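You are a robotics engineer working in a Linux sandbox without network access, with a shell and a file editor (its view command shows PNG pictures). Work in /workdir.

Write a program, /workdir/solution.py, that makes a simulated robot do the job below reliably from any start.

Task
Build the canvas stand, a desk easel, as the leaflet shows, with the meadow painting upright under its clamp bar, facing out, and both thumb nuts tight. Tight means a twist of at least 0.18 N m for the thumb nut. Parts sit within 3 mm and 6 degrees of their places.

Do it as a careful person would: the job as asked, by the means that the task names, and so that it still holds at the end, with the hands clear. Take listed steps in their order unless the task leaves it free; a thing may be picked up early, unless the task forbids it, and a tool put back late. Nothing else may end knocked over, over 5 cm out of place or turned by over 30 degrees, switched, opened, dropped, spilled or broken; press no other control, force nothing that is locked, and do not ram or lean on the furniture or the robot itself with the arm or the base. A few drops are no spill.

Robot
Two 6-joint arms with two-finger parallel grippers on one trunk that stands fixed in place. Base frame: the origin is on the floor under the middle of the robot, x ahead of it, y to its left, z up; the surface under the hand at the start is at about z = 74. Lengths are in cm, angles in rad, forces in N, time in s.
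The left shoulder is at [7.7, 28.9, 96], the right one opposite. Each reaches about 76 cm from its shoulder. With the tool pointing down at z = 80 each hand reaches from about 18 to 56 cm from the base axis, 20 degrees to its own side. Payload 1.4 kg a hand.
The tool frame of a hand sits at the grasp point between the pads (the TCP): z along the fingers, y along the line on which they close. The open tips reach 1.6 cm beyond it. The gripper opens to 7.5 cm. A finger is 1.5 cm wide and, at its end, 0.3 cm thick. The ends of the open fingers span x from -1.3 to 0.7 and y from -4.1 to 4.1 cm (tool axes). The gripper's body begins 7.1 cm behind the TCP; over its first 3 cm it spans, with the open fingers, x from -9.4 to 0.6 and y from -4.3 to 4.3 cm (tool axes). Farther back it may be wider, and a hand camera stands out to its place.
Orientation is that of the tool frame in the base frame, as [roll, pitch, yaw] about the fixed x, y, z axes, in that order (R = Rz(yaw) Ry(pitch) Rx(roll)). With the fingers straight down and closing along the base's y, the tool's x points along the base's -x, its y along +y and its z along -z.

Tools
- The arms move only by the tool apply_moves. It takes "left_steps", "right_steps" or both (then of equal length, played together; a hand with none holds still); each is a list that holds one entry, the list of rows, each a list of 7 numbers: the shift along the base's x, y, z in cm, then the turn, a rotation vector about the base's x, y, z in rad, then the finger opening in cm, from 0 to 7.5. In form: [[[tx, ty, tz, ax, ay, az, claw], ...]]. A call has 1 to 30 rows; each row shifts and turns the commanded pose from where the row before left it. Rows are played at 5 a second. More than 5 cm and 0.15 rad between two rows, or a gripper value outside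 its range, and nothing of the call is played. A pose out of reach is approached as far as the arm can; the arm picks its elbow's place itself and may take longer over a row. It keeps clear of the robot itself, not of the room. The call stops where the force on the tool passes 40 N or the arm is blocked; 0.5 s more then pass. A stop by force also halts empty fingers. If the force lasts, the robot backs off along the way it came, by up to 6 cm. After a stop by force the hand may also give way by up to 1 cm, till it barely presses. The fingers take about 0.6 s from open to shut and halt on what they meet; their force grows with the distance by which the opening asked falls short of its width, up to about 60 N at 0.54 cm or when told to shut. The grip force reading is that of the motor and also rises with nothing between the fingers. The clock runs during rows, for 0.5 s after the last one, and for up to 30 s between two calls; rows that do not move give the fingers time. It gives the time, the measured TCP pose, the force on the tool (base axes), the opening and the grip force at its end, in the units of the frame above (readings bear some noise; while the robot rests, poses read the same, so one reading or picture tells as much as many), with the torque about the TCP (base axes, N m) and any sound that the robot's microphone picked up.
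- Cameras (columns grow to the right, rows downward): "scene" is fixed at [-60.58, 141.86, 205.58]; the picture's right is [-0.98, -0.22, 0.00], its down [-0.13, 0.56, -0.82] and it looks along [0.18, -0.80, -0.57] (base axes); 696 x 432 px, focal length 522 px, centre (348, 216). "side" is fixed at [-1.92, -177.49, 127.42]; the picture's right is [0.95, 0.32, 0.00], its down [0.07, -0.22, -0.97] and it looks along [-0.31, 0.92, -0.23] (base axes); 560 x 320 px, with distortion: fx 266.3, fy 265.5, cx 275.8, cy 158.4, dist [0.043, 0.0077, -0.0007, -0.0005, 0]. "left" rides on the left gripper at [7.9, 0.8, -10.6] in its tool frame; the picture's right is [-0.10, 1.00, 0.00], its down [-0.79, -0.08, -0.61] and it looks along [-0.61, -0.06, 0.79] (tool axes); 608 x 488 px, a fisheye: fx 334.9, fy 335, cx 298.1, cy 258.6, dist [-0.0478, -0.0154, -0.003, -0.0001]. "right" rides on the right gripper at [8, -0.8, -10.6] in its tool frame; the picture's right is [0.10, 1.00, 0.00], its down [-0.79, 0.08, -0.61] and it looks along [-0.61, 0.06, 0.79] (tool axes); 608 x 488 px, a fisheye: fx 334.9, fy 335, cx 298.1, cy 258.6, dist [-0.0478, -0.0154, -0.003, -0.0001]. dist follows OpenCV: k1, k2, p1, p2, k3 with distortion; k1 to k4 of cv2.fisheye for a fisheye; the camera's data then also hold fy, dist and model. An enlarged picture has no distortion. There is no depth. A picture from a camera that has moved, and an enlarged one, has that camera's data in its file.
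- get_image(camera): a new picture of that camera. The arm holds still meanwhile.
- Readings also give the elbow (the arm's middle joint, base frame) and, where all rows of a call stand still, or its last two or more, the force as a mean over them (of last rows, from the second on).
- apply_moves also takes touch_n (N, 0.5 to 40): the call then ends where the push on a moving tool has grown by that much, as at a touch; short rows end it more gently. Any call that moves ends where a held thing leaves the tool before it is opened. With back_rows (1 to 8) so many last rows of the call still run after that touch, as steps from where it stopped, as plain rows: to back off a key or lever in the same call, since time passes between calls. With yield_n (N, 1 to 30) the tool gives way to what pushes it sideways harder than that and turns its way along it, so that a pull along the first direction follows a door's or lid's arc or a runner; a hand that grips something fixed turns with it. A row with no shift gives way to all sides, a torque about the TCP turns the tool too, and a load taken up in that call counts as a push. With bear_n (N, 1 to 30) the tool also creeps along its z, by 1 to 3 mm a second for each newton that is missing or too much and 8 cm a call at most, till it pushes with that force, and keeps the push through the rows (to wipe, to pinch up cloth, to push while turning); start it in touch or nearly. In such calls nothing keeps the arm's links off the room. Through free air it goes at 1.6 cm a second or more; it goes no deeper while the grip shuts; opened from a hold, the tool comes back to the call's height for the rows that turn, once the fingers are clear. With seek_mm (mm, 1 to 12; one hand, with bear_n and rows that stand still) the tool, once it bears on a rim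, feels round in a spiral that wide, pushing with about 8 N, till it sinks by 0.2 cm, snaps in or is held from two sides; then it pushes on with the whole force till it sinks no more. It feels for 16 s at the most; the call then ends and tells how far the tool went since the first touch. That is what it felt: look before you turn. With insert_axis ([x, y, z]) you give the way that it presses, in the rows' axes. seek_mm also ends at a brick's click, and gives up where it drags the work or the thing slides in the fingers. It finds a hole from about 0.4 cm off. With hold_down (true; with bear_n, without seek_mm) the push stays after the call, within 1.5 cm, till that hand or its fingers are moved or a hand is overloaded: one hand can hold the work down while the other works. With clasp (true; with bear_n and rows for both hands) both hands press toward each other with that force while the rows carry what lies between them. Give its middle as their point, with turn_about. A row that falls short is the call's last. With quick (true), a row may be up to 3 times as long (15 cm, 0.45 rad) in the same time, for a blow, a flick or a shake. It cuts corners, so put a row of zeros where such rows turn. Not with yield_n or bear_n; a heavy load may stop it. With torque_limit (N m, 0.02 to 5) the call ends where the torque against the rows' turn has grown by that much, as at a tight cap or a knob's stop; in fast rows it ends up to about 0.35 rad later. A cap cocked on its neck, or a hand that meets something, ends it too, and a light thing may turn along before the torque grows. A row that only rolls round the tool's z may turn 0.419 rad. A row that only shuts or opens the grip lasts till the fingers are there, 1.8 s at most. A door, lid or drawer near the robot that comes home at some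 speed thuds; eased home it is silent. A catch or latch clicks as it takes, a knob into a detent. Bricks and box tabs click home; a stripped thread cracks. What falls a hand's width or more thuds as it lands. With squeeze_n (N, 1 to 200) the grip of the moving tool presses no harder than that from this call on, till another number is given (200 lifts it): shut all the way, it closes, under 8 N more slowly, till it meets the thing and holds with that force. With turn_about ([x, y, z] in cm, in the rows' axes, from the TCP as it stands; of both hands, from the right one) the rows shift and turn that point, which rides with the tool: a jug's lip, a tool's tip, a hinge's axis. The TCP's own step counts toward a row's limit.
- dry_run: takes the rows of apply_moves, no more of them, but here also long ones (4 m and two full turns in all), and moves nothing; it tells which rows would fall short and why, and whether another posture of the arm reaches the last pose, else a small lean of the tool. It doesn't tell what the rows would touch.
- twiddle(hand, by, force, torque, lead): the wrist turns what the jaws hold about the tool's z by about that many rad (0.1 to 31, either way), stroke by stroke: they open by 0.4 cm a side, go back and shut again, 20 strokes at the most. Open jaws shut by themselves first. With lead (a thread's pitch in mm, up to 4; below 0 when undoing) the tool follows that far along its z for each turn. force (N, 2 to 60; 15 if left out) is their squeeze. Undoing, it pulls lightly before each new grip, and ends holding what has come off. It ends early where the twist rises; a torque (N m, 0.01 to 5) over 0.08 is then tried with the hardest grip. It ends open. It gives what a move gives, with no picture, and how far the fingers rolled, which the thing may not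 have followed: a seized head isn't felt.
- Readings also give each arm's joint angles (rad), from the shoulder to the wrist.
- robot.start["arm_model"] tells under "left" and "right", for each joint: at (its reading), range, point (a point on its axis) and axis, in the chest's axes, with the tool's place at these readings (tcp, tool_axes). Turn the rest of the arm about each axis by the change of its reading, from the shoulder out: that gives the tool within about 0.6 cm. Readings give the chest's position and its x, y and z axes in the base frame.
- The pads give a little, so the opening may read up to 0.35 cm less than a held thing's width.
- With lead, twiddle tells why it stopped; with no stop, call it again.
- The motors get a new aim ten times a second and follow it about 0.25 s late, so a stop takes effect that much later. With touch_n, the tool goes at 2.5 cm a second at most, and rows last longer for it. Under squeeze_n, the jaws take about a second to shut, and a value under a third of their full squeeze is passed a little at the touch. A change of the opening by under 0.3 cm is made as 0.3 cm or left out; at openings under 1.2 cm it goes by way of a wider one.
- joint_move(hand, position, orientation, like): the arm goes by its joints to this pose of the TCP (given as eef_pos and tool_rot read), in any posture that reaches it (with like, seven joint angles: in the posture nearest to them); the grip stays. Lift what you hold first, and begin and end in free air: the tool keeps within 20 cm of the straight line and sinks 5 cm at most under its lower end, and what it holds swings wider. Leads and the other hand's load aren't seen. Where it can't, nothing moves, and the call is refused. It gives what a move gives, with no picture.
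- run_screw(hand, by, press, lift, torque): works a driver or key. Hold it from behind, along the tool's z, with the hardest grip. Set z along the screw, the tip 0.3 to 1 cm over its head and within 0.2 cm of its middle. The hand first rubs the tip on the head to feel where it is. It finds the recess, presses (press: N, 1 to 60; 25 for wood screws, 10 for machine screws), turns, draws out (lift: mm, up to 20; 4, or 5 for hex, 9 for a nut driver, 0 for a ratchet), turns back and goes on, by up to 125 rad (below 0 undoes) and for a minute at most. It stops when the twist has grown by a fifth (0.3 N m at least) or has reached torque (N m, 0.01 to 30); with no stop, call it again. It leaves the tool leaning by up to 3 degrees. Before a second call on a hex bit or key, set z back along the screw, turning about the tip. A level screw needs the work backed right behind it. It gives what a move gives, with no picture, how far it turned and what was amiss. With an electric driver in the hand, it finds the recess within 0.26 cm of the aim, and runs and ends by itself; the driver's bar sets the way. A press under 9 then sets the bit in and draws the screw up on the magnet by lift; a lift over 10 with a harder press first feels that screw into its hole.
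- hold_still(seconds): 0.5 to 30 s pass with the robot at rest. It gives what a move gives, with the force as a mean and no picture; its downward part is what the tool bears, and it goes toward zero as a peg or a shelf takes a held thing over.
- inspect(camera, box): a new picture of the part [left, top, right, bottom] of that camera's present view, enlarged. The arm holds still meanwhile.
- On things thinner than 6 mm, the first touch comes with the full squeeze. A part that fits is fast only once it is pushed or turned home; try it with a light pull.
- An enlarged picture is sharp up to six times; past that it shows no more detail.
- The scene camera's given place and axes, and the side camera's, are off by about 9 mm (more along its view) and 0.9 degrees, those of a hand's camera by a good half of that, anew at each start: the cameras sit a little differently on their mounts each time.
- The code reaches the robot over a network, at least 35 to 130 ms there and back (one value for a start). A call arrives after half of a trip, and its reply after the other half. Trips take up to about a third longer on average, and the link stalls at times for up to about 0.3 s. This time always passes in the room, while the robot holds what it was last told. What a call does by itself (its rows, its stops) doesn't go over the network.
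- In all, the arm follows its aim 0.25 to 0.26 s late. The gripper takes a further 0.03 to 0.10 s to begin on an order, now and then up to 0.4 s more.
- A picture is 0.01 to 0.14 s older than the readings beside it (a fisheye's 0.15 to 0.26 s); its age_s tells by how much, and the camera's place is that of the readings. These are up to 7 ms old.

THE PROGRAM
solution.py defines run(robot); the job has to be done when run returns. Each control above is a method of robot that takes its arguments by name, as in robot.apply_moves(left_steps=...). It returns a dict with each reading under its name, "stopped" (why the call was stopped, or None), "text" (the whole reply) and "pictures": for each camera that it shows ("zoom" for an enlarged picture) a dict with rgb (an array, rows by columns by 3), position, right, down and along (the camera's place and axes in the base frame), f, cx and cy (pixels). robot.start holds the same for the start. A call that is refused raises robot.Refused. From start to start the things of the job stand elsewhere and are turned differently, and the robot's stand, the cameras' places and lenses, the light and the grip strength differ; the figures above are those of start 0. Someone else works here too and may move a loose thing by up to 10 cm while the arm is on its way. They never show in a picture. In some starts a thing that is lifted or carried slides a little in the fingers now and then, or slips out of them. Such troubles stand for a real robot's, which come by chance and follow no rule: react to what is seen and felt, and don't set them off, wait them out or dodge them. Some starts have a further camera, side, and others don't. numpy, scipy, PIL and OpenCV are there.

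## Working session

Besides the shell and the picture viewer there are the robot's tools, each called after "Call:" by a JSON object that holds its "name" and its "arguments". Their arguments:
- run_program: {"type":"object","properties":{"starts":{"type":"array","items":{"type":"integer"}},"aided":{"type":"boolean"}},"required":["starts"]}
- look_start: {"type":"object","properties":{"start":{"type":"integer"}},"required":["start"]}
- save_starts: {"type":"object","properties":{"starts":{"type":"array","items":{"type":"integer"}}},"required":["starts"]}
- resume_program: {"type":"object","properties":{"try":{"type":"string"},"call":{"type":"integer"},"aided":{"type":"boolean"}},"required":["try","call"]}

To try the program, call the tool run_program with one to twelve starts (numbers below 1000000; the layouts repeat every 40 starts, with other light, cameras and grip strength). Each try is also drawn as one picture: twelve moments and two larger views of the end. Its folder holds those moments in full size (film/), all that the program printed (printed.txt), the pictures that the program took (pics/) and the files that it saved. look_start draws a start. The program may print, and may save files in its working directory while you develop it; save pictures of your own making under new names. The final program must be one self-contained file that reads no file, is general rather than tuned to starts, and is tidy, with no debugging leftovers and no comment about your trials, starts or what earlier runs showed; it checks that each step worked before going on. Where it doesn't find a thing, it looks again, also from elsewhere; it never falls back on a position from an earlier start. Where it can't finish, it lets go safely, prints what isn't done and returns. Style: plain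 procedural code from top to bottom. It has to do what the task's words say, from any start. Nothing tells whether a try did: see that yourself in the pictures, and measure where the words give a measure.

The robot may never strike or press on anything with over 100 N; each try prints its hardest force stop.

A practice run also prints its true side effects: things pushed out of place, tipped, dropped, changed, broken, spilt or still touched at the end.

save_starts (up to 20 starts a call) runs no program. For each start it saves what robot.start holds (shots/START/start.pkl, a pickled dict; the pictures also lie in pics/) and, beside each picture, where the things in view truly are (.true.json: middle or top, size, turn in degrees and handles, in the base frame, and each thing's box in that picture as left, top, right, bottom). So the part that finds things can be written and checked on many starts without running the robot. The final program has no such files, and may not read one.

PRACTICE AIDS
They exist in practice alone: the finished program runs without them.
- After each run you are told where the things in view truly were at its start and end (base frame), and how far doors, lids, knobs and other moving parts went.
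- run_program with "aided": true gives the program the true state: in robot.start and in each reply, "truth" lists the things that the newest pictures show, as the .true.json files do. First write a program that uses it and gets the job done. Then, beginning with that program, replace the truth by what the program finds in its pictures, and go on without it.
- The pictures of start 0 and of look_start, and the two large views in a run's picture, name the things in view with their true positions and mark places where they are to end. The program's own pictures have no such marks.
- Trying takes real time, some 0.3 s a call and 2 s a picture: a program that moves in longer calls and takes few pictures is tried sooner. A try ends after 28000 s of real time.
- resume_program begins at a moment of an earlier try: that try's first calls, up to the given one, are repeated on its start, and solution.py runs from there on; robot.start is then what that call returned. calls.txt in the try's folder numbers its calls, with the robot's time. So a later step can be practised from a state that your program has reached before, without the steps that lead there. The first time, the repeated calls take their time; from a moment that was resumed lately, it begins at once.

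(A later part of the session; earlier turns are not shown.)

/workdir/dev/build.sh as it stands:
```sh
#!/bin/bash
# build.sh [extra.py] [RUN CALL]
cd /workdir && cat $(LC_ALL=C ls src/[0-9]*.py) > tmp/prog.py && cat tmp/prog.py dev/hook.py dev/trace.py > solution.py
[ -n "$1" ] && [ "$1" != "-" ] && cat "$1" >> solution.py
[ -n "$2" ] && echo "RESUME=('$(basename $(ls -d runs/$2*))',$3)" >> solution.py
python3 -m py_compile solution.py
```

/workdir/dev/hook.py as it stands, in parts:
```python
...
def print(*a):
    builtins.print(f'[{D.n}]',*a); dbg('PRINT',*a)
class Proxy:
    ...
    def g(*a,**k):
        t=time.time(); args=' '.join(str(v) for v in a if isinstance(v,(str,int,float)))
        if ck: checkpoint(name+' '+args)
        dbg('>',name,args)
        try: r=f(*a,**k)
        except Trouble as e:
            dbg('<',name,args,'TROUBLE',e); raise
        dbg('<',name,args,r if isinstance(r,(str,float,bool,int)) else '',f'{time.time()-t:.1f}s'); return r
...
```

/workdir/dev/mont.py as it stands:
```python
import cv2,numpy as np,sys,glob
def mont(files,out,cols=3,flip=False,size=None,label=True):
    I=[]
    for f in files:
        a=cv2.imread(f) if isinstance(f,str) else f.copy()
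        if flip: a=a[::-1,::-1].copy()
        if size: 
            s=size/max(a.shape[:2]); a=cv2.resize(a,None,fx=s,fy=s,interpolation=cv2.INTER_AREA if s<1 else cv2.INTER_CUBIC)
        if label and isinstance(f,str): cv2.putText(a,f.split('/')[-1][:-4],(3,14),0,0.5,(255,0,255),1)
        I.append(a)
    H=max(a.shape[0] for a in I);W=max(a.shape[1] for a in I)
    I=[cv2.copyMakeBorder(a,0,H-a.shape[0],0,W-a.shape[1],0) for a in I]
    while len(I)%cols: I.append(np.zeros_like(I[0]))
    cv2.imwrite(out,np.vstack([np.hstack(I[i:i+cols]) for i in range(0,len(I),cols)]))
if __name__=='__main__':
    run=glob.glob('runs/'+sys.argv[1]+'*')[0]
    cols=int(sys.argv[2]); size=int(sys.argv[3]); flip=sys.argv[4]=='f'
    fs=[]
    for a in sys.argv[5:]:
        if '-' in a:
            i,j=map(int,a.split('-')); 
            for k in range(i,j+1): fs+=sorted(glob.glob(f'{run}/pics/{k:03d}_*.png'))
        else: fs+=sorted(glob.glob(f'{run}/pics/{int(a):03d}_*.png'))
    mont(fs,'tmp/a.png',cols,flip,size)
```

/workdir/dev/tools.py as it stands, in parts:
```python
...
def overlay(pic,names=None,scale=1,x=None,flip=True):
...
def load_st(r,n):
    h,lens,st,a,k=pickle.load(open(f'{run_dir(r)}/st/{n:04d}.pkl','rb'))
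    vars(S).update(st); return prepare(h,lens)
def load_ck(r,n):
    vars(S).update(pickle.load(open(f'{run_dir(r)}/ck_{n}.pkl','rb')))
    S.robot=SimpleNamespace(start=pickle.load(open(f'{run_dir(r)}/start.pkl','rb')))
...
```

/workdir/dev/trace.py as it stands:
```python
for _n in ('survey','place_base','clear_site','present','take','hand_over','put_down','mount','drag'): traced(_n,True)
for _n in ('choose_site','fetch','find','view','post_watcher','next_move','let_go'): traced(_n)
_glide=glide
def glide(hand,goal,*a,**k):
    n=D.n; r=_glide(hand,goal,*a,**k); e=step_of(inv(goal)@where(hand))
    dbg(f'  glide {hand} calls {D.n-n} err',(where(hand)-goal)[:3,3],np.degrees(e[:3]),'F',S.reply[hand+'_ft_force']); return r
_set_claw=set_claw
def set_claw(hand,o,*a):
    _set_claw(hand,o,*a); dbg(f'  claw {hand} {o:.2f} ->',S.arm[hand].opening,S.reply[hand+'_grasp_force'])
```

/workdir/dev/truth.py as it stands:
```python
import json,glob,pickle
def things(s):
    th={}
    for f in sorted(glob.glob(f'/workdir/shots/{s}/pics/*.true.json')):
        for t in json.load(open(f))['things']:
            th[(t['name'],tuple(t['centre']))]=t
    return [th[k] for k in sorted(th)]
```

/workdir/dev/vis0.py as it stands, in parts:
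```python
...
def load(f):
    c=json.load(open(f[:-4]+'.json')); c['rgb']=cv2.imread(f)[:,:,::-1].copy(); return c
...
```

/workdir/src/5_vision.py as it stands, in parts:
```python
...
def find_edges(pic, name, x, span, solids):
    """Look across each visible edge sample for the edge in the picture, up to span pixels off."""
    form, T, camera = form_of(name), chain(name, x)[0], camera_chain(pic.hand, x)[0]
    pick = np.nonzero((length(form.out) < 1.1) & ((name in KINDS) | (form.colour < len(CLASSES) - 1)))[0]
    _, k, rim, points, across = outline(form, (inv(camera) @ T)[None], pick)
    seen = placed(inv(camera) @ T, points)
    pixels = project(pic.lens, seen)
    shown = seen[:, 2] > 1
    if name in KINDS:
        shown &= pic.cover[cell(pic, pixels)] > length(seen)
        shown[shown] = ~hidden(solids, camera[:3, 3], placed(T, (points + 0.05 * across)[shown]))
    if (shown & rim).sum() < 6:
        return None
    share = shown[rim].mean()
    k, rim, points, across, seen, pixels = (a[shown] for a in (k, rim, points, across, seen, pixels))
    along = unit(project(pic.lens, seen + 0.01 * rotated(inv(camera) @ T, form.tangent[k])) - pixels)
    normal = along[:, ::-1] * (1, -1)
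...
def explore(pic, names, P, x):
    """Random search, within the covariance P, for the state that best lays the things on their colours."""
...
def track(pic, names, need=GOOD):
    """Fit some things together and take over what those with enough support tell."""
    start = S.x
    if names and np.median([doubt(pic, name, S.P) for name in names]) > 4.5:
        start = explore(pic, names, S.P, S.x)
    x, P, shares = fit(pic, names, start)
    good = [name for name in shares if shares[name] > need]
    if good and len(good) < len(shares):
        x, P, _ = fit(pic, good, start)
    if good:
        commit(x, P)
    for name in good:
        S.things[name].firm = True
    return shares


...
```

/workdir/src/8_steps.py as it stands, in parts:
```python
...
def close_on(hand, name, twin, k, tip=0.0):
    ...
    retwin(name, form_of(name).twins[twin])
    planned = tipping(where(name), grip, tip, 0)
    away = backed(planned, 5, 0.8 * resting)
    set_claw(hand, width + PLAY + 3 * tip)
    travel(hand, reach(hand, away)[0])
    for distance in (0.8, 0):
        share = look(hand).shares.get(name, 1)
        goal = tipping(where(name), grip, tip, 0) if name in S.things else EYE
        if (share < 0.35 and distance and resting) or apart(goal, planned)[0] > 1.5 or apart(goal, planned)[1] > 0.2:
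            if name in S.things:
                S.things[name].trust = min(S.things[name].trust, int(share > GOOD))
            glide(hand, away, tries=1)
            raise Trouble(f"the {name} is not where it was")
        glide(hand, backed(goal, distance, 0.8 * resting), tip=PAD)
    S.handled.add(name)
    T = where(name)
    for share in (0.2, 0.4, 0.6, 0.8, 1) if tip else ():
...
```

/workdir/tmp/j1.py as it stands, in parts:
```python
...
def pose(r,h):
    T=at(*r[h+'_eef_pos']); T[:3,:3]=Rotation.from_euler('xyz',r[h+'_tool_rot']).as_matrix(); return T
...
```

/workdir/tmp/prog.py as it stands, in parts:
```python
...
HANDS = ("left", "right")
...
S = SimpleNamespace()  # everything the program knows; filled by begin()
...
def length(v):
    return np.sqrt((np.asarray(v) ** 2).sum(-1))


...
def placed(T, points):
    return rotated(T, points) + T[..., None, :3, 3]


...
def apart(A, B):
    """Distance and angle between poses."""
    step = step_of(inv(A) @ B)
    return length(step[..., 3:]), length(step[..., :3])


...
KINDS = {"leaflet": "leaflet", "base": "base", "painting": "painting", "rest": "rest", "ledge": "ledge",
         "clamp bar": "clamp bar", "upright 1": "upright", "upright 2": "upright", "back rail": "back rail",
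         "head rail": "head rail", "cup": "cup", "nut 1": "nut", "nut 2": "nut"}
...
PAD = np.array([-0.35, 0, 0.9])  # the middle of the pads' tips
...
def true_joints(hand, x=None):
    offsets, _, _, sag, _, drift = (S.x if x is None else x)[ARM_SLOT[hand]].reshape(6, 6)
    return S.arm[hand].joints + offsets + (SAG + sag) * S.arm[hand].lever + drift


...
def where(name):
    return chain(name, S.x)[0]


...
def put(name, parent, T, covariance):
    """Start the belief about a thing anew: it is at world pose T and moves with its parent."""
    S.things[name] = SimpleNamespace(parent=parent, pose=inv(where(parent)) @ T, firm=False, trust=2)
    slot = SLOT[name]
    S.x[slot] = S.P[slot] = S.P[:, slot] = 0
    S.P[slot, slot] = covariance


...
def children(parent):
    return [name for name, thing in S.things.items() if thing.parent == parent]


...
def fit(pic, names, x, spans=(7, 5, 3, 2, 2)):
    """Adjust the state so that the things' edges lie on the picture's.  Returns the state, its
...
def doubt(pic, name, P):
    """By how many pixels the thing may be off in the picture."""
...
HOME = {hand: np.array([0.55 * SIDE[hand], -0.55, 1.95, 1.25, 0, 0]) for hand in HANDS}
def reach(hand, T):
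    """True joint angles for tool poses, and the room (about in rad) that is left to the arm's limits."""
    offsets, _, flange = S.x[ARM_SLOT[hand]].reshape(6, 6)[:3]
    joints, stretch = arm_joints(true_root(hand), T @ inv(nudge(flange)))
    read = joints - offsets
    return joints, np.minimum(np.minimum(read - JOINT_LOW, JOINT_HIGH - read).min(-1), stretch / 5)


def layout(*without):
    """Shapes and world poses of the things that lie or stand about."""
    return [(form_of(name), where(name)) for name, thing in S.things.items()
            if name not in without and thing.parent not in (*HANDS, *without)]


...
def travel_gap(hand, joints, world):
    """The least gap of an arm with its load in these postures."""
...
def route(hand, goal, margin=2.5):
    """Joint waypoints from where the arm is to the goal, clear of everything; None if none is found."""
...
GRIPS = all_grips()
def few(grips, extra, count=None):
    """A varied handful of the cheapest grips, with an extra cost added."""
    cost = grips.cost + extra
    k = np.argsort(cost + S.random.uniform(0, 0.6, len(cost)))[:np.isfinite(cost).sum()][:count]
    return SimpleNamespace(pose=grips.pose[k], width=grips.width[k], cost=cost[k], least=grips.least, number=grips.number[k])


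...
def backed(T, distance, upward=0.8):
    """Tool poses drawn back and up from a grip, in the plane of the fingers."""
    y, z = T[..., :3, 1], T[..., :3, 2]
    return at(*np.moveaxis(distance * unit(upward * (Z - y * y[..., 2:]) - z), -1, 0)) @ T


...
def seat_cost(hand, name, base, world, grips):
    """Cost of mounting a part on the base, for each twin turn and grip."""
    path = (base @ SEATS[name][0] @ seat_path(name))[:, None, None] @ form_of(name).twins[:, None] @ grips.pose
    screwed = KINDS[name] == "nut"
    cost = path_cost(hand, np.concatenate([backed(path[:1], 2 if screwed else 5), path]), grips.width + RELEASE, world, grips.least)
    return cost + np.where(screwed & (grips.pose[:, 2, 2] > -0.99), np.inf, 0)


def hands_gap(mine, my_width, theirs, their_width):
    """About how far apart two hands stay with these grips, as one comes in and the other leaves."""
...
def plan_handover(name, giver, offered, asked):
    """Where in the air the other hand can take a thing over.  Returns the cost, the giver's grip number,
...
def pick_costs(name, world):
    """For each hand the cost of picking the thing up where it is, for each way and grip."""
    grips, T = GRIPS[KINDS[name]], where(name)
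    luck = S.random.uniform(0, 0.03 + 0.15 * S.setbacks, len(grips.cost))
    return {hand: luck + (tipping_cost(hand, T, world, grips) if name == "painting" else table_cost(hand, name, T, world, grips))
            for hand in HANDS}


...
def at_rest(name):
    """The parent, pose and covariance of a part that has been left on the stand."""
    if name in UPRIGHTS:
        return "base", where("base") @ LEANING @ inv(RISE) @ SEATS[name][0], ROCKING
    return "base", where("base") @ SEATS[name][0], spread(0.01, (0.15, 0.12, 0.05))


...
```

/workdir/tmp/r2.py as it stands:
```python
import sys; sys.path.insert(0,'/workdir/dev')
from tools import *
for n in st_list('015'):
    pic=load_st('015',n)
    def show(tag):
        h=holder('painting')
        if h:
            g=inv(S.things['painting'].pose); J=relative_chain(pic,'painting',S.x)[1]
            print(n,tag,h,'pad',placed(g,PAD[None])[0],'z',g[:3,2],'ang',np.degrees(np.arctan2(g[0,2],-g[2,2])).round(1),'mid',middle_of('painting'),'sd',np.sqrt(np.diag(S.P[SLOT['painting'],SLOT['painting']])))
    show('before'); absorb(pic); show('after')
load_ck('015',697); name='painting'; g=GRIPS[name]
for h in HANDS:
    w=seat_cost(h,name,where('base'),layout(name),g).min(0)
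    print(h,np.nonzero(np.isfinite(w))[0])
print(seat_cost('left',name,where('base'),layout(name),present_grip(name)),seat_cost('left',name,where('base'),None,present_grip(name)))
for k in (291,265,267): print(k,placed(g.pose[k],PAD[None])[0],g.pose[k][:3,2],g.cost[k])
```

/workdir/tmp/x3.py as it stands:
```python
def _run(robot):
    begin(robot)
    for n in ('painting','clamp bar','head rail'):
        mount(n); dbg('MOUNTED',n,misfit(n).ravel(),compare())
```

```bash
cd /workdir; python3 - <<'E'
p='src/5_vision.py'; s=open(p).read()
s=s.replace('''    shown = seen[:, 2] > 1
    if name in KINDS:''','''    shown = (seen[:, 2] > 1) & (length(seen) > 7.5)
    if name in KINDS:''')
open(p,'w').write(s)
p='src/8_steps.py'; s=open(p).read()
s=s.replace('''        if (share < 0.35 and distance and resting) or apart(goal, planned)[0] > 1.5 or apart(goal, planned)[1] > 0.2:''','''        far, angle = apart(goal, planned)
        if max(far / 1.5, angle / 0.2) > (1 if resting else 2) or (share < 0.35 and distance and resting):''')
open(p,'w').write(s)
E
dev/build.sh tmp/x3.py 013 667; python3 tmp/r2.py | head -16
```

```text
680 before right pad [-6.965  0.    11.096] z [-0.496 -0.    -0.869] ang -29.7 mid [ 56.906 -32.445  85.381] sd [0.025 0.079 0.025 0.919 0.352 0.606]
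680 after right pad [-6.801  0.007 11.162] z [-0.529 -0.003 -0.849] ang -31.9 mid [ 56.929 -32.452  85.661] sd [0.024 0.069 0.02  0.883 0.318 0.541]
683 before right pad [-6.801  0.007 11.162] z [-0.529 -0.003 -0.849] ang -31.9 mid [ 39.972   5.406 103.708] sd [0.024 0.102 0.021 1.242 0.325 0.784]
683 after right pad [-6.693  0.021 11.166] z [-0.476 -0.001 -0.879] ang -28.4 mid [ 40.333   5.633 103.223] sd [0.006 0.005 0.012 0.071 0.133 0.261]
686 before right pad [-6.693  0.021 11.166] z [-0.476 -0.001 -0.879] ang -28.4 mid [ 40.329   5.659 103.277] sd [0.006 0.005 0.012 0.071 0.133 0.261]
686 after right pad [-6.695  0.021 10.981] z [-0.478 -0.003 -0.878] ang -28.6 mid [ 40.24    5.499 103.373] sd [0.005 0.005 0.004 0.07  0.077 0.153]
690 before right pad [-6.695  0.021 10.981] z [-0.478 -0.003 -0.878] ang -28.6 mid [ 40.24    5.499 103.373] sd [0.005 0.005 0.004 0.07  0.077 0.153]
690 after right pad [-6.691  0.019 11.001] z [-0.48  -0.003 -0.877] ang -28.7 mid [ 40.228   5.529 103.423] sd [0.005 0.005 0.004 0.07  0.075 0.112]
697 before left pad [ 7.357 -0.     5.502] z [-0.705  0.     0.709] ang -135.2 mid [ 40.231   5.556 103.474] sd [0.025 0.079 0.025 0.499 0.239 0.639]
697 after left pad [ 7.357 -0.     5.502] z [-0.705  0.     0.709] ang -135.2 mid [ 40.28    5.616 103.514] sd [0.025 0.079 0.025 0.499 0.239 0.639]
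700 before left pad [ 7.357 -0.     5.502] z [-0.705  0.     0.709] ang -135.2 mid [ 43.817 -11.448 117.329] sd [0.026 0.109 0.026 0.694 0.244 0.881]
700 after left pad [7.552 0.094 5.62 ] z [-0.808  0.028  0.589] ang -126.1 mid [ 44.599 -12.033 117.025] sd [0.006 0.024 0.004 0.167 0.049 0.183]
703 before left pad [7.59  0.1   5.828] z [-0.79   0.028  0.612] ang -127.8 mid [ 44.163 -11.905 117.095] sd [0.006 0.018 0.004 0.127 0.05  0.158]
703 after left pad [6.869 0.057 5.733] z [-0.726 -0.001  0.687] ang -133.4 mid [ 44.066 -10.99  117.384] sd [0.006 0.02  0.004 0.237 0.062 0.16 ]
left [ 62  68  83  89  95 100 102 107 109 114 116 121 126 143 148 150]
right [  8  10  30  32  34 303]
```

```bash
cd /workdir; cat > tmp/r3.py <<'E'
import sys; sys.path.insert(0,'/workdir/dev')
from tools import *
ims=[]
for n in (697,700):
    pic=load_st('015',n)
    print(doubt(pic,'painting',S.P))
    ims.append(overlay(pic,['painting'],3)[350:,650:1200])
    x,P,sh=fit(pic,['painting'],S.x); print(sh)
    ims.append(overlay(pic,['painting'],3,x)[350:,650:1200])
cv2.imwrite('tmp/a.png',np.hstack(ims))
E
python3 tmp/r3.py
```

```text
16.582987404716906
{'painting': np.float64(0.8365119587291371)}
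22.454571938839965
{'painting': np.float64(0.8787878787878788)}
```

View /workdir/tmp/a.png

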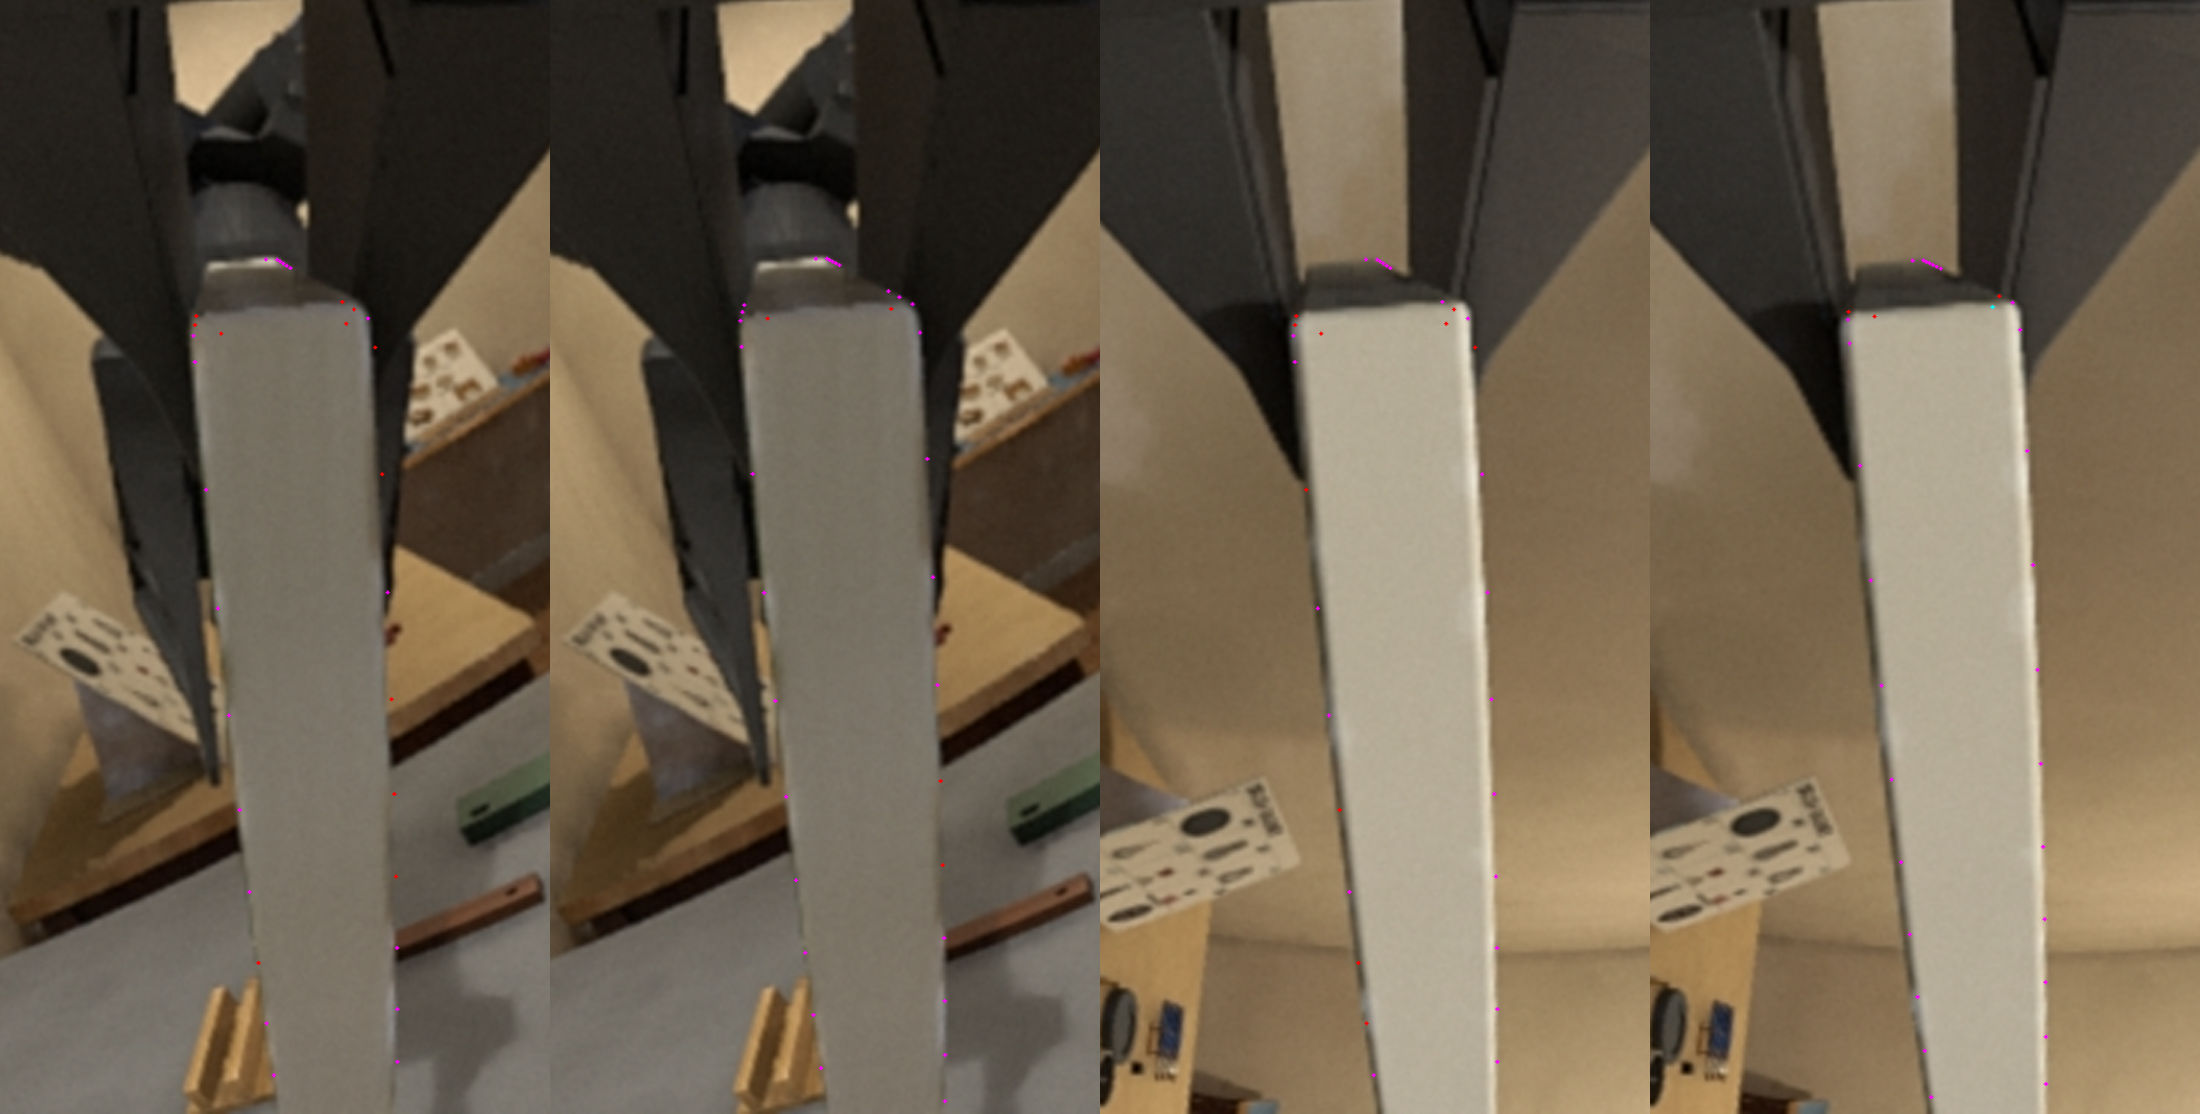

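```bash
cd /workdir; python3 - <<'E'
p='src/5_vision.py'; s=open(p).read()
s=s.replace('''    start = S.x
    if names and np.median([doubt(pic, name, S.P) for name in names]) > 4.5:
        start = explore(pic, names, S.P, S.x)
    x, P, shares = fit(pic, names, start)
''','''    start = S.x
    x, P, shares = fit(pic, names, start)
    if names and sum(shares.values()) < 0.85 * len(names) and np.median([doubt(pic, name, S.P) for name in names]) > 4.5:
        guess = explore(pic, names, S.P, S.x)
        other = fit(pic, names, guess)
        if sum(other[2].values()) > sum(shares.values()) + 0.03 * len(names):
            start, (x, P, shares) = guess, other
''')
open(p,'w').write(s)
E
dev/build.sh tmp/x3.py 013 667; python3 tmp/r2.py | head -14
```

```text
680 before right pad [-6.965  0.    11.096] z [-0.496 -0.    -0.869] ang -29.7 mid [ 56.906 -32.445  85.381] sd [0.025 0.079 0.025 0.919 0.352 0.606]
680 after right pad [-6.735 -0.028 11.201] z [-0.475 -0.008 -0.88 ] ang -28.4 mid [ 57.23  -32.14   85.195] sd [0.011 0.005 0.018 0.071 0.135 0.221]
683 before right pad [-6.801  0.007 11.162] z [-0.529 -0.003 -0.849] ang -31.9 mid [ 39.972   5.406 103.708] sd [0.024 0.102 0.021 1.242 0.325 0.784]
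683 after right pad [-6.693  0.021 11.166] z [-0.476 -0.001 -0.879] ang -28.4 mid [ 40.333   5.633 103.223] sd [0.006 0.005 0.012 0.071 0.133 0.261]
686 before right pad [-6.693  0.021 11.166] z [-0.476 -0.001 -0.879] ang -28.4 mid [ 40.329   5.659 103.277] sd [0.006 0.005 0.012 0.071 0.133 0.261]
686 after right pad [-6.695  0.021 10.981] z [-0.478 -0.003 -0.878] ang -28.6 mid [ 40.24    5.499 103.373] sd [0.005 0.005 0.004 0.07  0.077 0.153]
690 before right pad [-6.695  0.021 10.981] z [-0.478 -0.003 -0.878] ang -28.6 mid [ 40.24    5.499 103.373] sd [0.005 0.005 0.004 0.07  0.077 0.153]
690 after right pad [-6.691  0.019 11.001] z [-0.48  -0.003 -0.877] ang -28.7 mid [ 40.228   5.529 103.423] sd [0.005 0.005 0.004 0.07  0.075 0.112]
697 before left pad [ 7.357 -0.     5.502] z [-0.705  0.     0.709] ang -135.2 mid [ 40.231   5.556 103.474] sd [0.025 0.079 0.025 0.499 0.239 0.639]
697 after left pad [7.281 0.009 5.4  ] z [-0.699 -0.001  0.715] ang -135.7 mid [ 40.258   5.59  103.587] sd [0.009 0.007 0.004 0.048 0.05  0.126]
700 before left pad [ 7.357 -0.     5.502] z [-0.705  0.     0.709] ang -135.2 mid [ 43.817 -11.448 117.329] sd [0.026 0.109 0.026 0.694 0.244 0.881]
700 after left pad [ 7.313 -0.008  5.008] z [-0.697  0.005  0.717] ang -135.8 mid [ 44.143 -11.638 117.323] sd [0.009 0.007 0.004 0.053 0.049 0.127]
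703 before left pad [7.59  0.1   5.828] z [-0.79   0.028  0.612] ang -127.8 mid [ 44.163 -11.905 117.095] sd [0.006 0.018 0.004 0.127 0.05  0.158]
703 after left pad [7.121 0.059 6.219] z [-0.698  0.004  0.716] ang -135.7 mid [ 43.306 -10.717 117.497] sd [0.007 0.035 0.004 0.273 0.063 0.405]
```

Call:
{"name": "resume_program", "arguments": {"try": "013_start0", "call": 667, "aided": true}}

```text
start 0: the program crashed; ended at 895 s after 32 calls; force stops 0; side effects: ez painting is still touched; picture: runs/016_start0/film.png
truly, at the start (base frame, cm): easel base middle [54.0, -8.5, 77.2], turned -92.0 degrees; easel upright middle [38.0, 9.1, 74.6], turned -107.0 degrees; easel upright middle [36.2, 18.5, 74.6], turned -86.0 degrees; easel ledge middle [37.1, 25.5, 75.0], turned -5.0 degrees; back rail middle [31.3, -21.7, 74.9], turned -67.0 degrees; clamp bar middle [28.9, -45.2, 75.0], turned -11.0 degrees; head rail middle [42.2, -34.9, 74.6], turned -15.0 degrees; poppy meadow painting middle [56.7, -31.8, 81.3], turned -100.0 degrees; small brush cup middle [44.5, 45.2, 76.1], turned 178.0 degrees; thumb nut middle [32.8, -1.1, 74.7], turned -120.0 degrees; thumb nut middle [21.7, -22.9, 74.7], turned -69.0 degrees; canvas rest middle [56.7, -31.8, 75.4], turned -100.0 degrees; leaflet middle [65.3, 27.4, 87.3], turned -79.0 degrees
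truly, at the end (base frame, cm): easel base middle [40.5, 28.2, 77.2], turned 90.0 degrees; easel upright middle [36.1, 22.3, 88.0], turned -90.0 degrees; easel upright middle [36.1, 34.3, 88.0], turned 90.0 degrees; easel ledge middle [38.8, 28.3, 81.5], turned 90.0 degrees; back rail middle [35.8, 28.4, 89.3], turned -90.0 degrees; clamp bar middle [28.9, -45.2, 75.0], turned -11.0 degrees; head rail middle [42.2, -34.9, 74.6], turned -15.0 degrees; poppy meadow painting middle [45.6, -4.5, 101.6], turned 80.0 degrees; small brush cup middle [44.5, 45.2, 76.1], turned 178.0 degrees; thumb nut middle [32.8, -1.1, 74.7], turned -120.0 degrees; thumb nut middle [21.7, -22.9, 74.7], turned -69.0 degrees; leaflet middle [65.3, 27.4, 87.3], turned -79.0 degrees
calls 699 clock 895.1 real 74
Traceback (most recent call last):
  File "solution.py", line 1993, in run
    try: _run(Proxy(robot))
         ~~~~^^^^^^^^^^^^^^
  File "solution.py", line 2011, in _run
    mount(n); dbg('MOUNTED',n,misfit(n).ravel(),compare())
    ~~~~~^^^
  File "solution.py", line 1979, in g
    try: r=f(*a,**k)
           ~^^^^^^^^
  File "solution.py", line 1871, in mount
    present(name)
    ~~~~~~~^^^^^^
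  File "solution.py", line 1979, in g
    try: r=f(*a,**k)
           ~^^^^^^^^
  File "solution.py", line 1860, in present
    fetch(name, use)
    ~~~~~^^^^^^^^^^^
  File "solution.py", line 1979, in g
    try: r=f(*a,**k)
           ~^^^^^^^^
  File "solution.py", line 1637, in fetch
    plan[2](name, *plan[3])
    ~~~~~~~^^^^^^^^^^^^^^^^
  File "solution.py", line 1979, in g
    try: r=f(*a,**k)
           ~^^^^^^^^
  File "solution.py", line 1513, in hand_over
    close_on(OTHER[giver], name, twin, k)
    ~~~~~~~~^^^^^^^^^^^^^^^^^^^^^^^^^^^^^
  File "solution.py", line 1469, in close_on
    travel(hand, reach(hand, away)[0])
    ~~~~~~^^^^^^^^^^^^^^^^^^^^^^^^^^^^
  File "solution.py", line 1304, in travel
    raise Trouble(f"no free way was found for the {hand} hand")
<run_path>.Trouble: no free way was found for the right hand
```

```bash
cd /workdir; cut -c1-200 runs/016_start0/dbg.txt | grep -v -e CHECKP -e glide -e claw| head -32 | tail -22; cat > tmp/r4.py <<'E'
import sys; sys.path.insert(0,'/workdir/dev')
from tools import *
load_ck('016',699)
print(true_joints('left'),true_joints('right'),S.arm['right'].opening)
print(travel_gap('right',np.array([true_joints('right'),HOME['right']]),layout()))
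E
python3 tmp/r4.py; ls runs/016_start0; python3 - <<'E'
import pickle
L=pickle.load(open('/workdir/runs/016_start0/log.pkl','rb'))
for n,name,kw,rep in L[-5:]: print(n,name,[ (k,len(v[0])) for k,v in kw.items() if 'steps' in k],rep.get('stopped'),[l for l in rep['text'].split('\n') if not l.startswith(('left_','right_','chest','clock'))])
E
```

```text
[ 680  851.2] absorb right  clamp bar=0.96/0.02 head rail=0.93/0.03 nut 1=0.85/0.11 nut 2=0.80/0.06 painting=0.87/0.49 0.3s
[ 680  851.2] < take right painting  17.8s
[ 680  851.2] > next_move painting
[ 680  851.2] < next_move painting  0.4s
[ 680  851.2] > hand_over painting
[ 683  862.1] absorb right  leaflet=0.97/0.24 base=0.81/0.22 ledge=0.88/0.21 upright 1=0.50/0.20 upright 2=0.19/0.21 back rail=0.76/0.25 nut 1=0.21/0.14 cup=0.43/0.24 painting=0.83/0.09 1.1s
[ 686  868.4] absorb left  clamp bar=0.92/0.43 head rail=0.84/0.44 nut 1=0.86/0.30 nut 2=0.55/0.34 painting=0.88/0.21 rest=0.89/0.48 0.2s
[ 689  872.2] absorb left  clamp bar=0.90/0.06 head rail=0.86/0.06 nut 2=0.36/0.06 painting=0.90/0.04 rest=0.86/0.06 0.6s
[ 694  878.9] absorb left  clamp bar=0.89/0.06 head rail=0.86/0.05 nut 2=0.41/0.05 rest=0.83/0.05 painting=0.92/0.18 0.6s
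[ 694  878.9] < hand_over painting  33.6s
[ 694  878.9] > next_move painting
[ 694  878.9] < next_move painting  0.4s
[ 694  878.9] > hand_over painting
[ 698  893.9] absorb left  leaflet=0.74/0.12 base=0.80/0.13 head rail=0.95/0.08 nut 1=0.80/0.06 rest=0.77/0.10 painting=0.93/0.25 0.2s
[ 699  895.1] < hand_over painting TROUBLE no free way was found for the right hand
[ 699  895.1] < fetch painting TROUBLE no free way was found for the right hand
[ 699  895.1] < present painting TROUBLE no free way was found for the right hand
[ 699  895.1] < mount painting TROUBLE no free way was found for the right hand
[ 699  895.1] Traceback (most recent call last):
  File "solution.py", line 1993, in run
    try: _run(Proxy(robot))
         ~~~~^^^^^^^^^^^^^^
[-0.301  0.334  1.623  0.414 -0.752 -1.315] [-0.561 -0.546  1.95   1.247  0.005 -0.012] 3.37
[4. 4.]
calls.txt
ck_667.pkl
ck_680.pkl
ck_694.pkl
ck_699.pkl
dbg.txt
film
film.png
log.pkl
ov
pics
printed.txt
solution.py
st
start.pkl
695 apply_moves [('right_steps', 23)] None ["right joints allow a turn about the tool's z of: [2.269, -2.269]"]
696 apply_moves [('left_steps', 30)] None ["left joints allow a turn about the tool's z of: [3.142, -1.047]"]
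697 apply_moves [('left_steps', 7)] None ["left joints allow a turn about the tool's z of: [3.491, -0.698]"]
698 get_image [] None ['taken']
699 apply_moves [('right_steps', 1)] None ["right joints allow a turn about the tool's z of: [2.269, -2.269]"]
```

View /workdir/runs/016_start0/film.png

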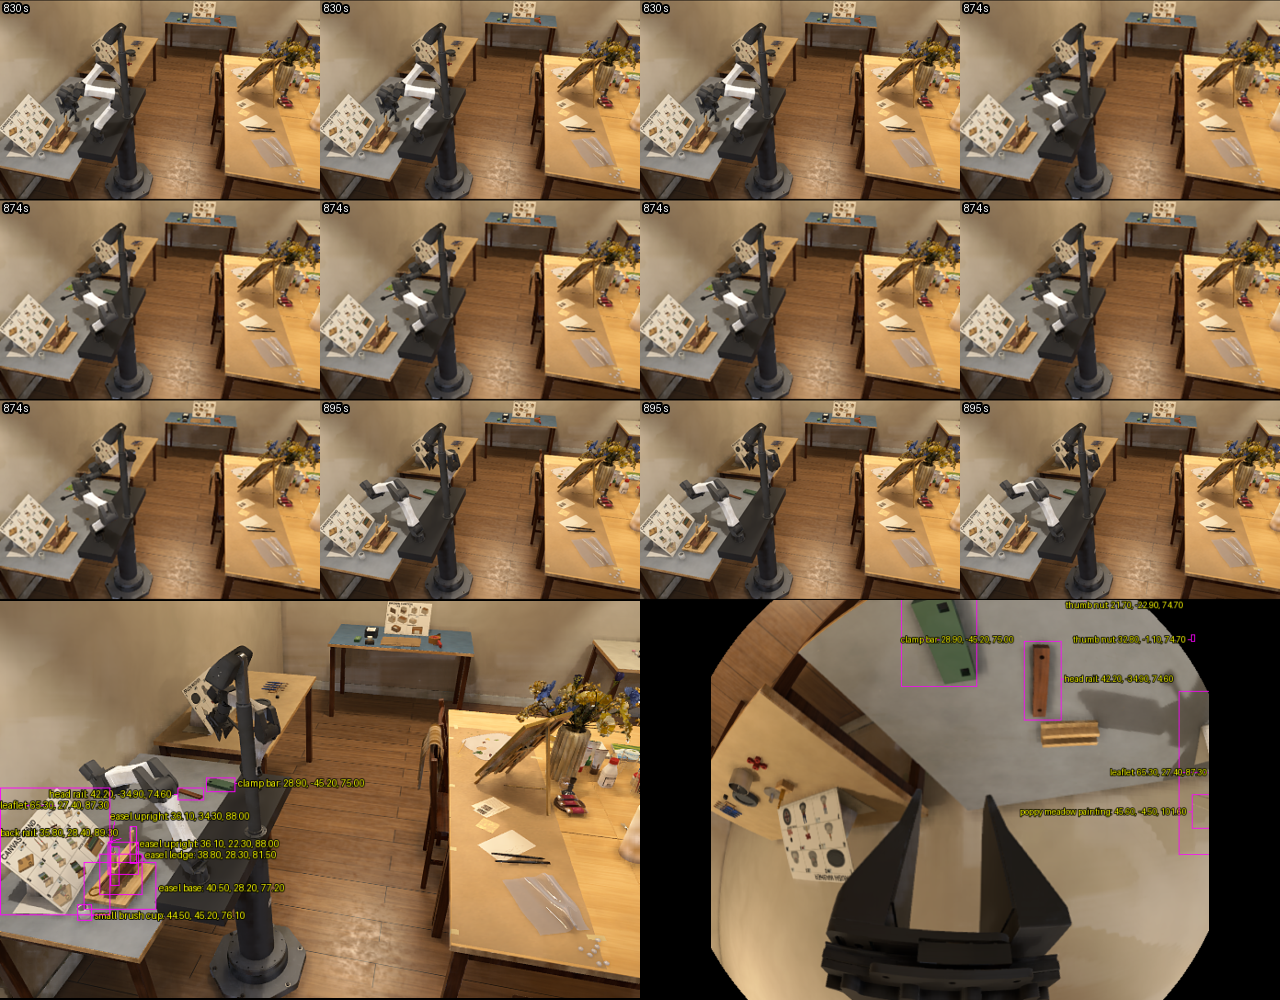

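```bash
cd /workdir; cat > tmp/r4.py <<'E'
import sys; sys.path.insert(0,'/workdir/dev')
from tools import *
load_ck('016',694)
name='painting'; g=GRIPS[name]
wanted={h:seat_cost(h,name,where('base'),layout(name),g).min(0) for h in HANDS}
load_ck('016',699)
for k in np.nonzero(np.isfinite(wanted['right']))[0]:
    away=backed(where(name)@g.pose[k],5,0); q,room=reach('right',away)
    way=np.linspace(true_joints('right'),q,20)
    print(k,q,room,travel_gap('right',way,layout()))
    if room>0:
        t=time.time(); print(route('right',q),time.time()-t)
E
python3 tmp/r4.py
```

```text
10 [ 0.046  1.921  0.24  -2.576  0.963 -2.273] -1.0917271491896656 [ 4.     4.     4.     4.     4.     4.     4.     4.     4.     4.     4.     4.     4.     4.     4.     4.     4.     4.     1.512 -2.571]
30 [-0.058  1.305  1.593 -2.501  1.244 -2.968] -1.0169883279327925 [4.    4.    4.    4.    4.    4.    4.    4.    4.    4.    4.    4.    4.    4.    4.    4.    4.    4.    2.191 0.662]
32 [-0.015  1.682  0.788 -2.61   1.129 -2.484] -1.1251314756749844 [ 4.     4.     4.     4.     4.     4.     4.     4.     4.     4.     4.     4.     4.     4.     4.     4.     4.     4.     0.819 -3.434]
34 [ 0.046  1.924  0.24  -2.58   0.963 -2.273] -1.095273109534073 [ 4.     4.     4.     4.     4.     4.     4.     4.     4.     4.     4.     4.     4.     4.     4.     4.     4.     4.     1.374 -2.718]
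```

```bash
cd /workdir; cat > tmp/r4.py <<'E'
import sys; sys.path.insert(0,'/workdir/dev')
from tools import *
load_ck('013',667)
name='painting'; g=GRIPS[name]
for p in children('base'): put(p,*at_rest(p))
picks=pick_costs(name,layout(name))
wanted={h:seat_cost(h,name,where('base'),layout(name),g).min(0) for h in HANDS}
o=few(g,picks['right'].min(0)); a=few(g,wanted['left'])
gap=hands_gap(o.pose[:,None],o.width[:,None],a.pose,a.width)
print(gap.shape,(gap>2.5).sum(),(gap>1.5).sum(),gap.max())
def d(k): return f"{k} pad {placed(g.pose[k],PAD[None])[0]} z {g.pose[k][:3,2]} x {g.pose[k][:3,0]}"
for i,j in list(zip(*np.nonzero(gap>2.5)))[:12]: print(d(o.number[i]),'|',d(a.number[j]),gap[i,j].round(1),(o.cost[i]+a.cost[j]).round(2))
for _ in range(3): r=plan_handover(name,'right',o,a); print(r[0],r[1:2],r[3:])
E
python3 tmp/r4.py
```

```text
(105, 14) 0 2 1.5768371381084165
inf () ()
inf () ()
inf () ()
```

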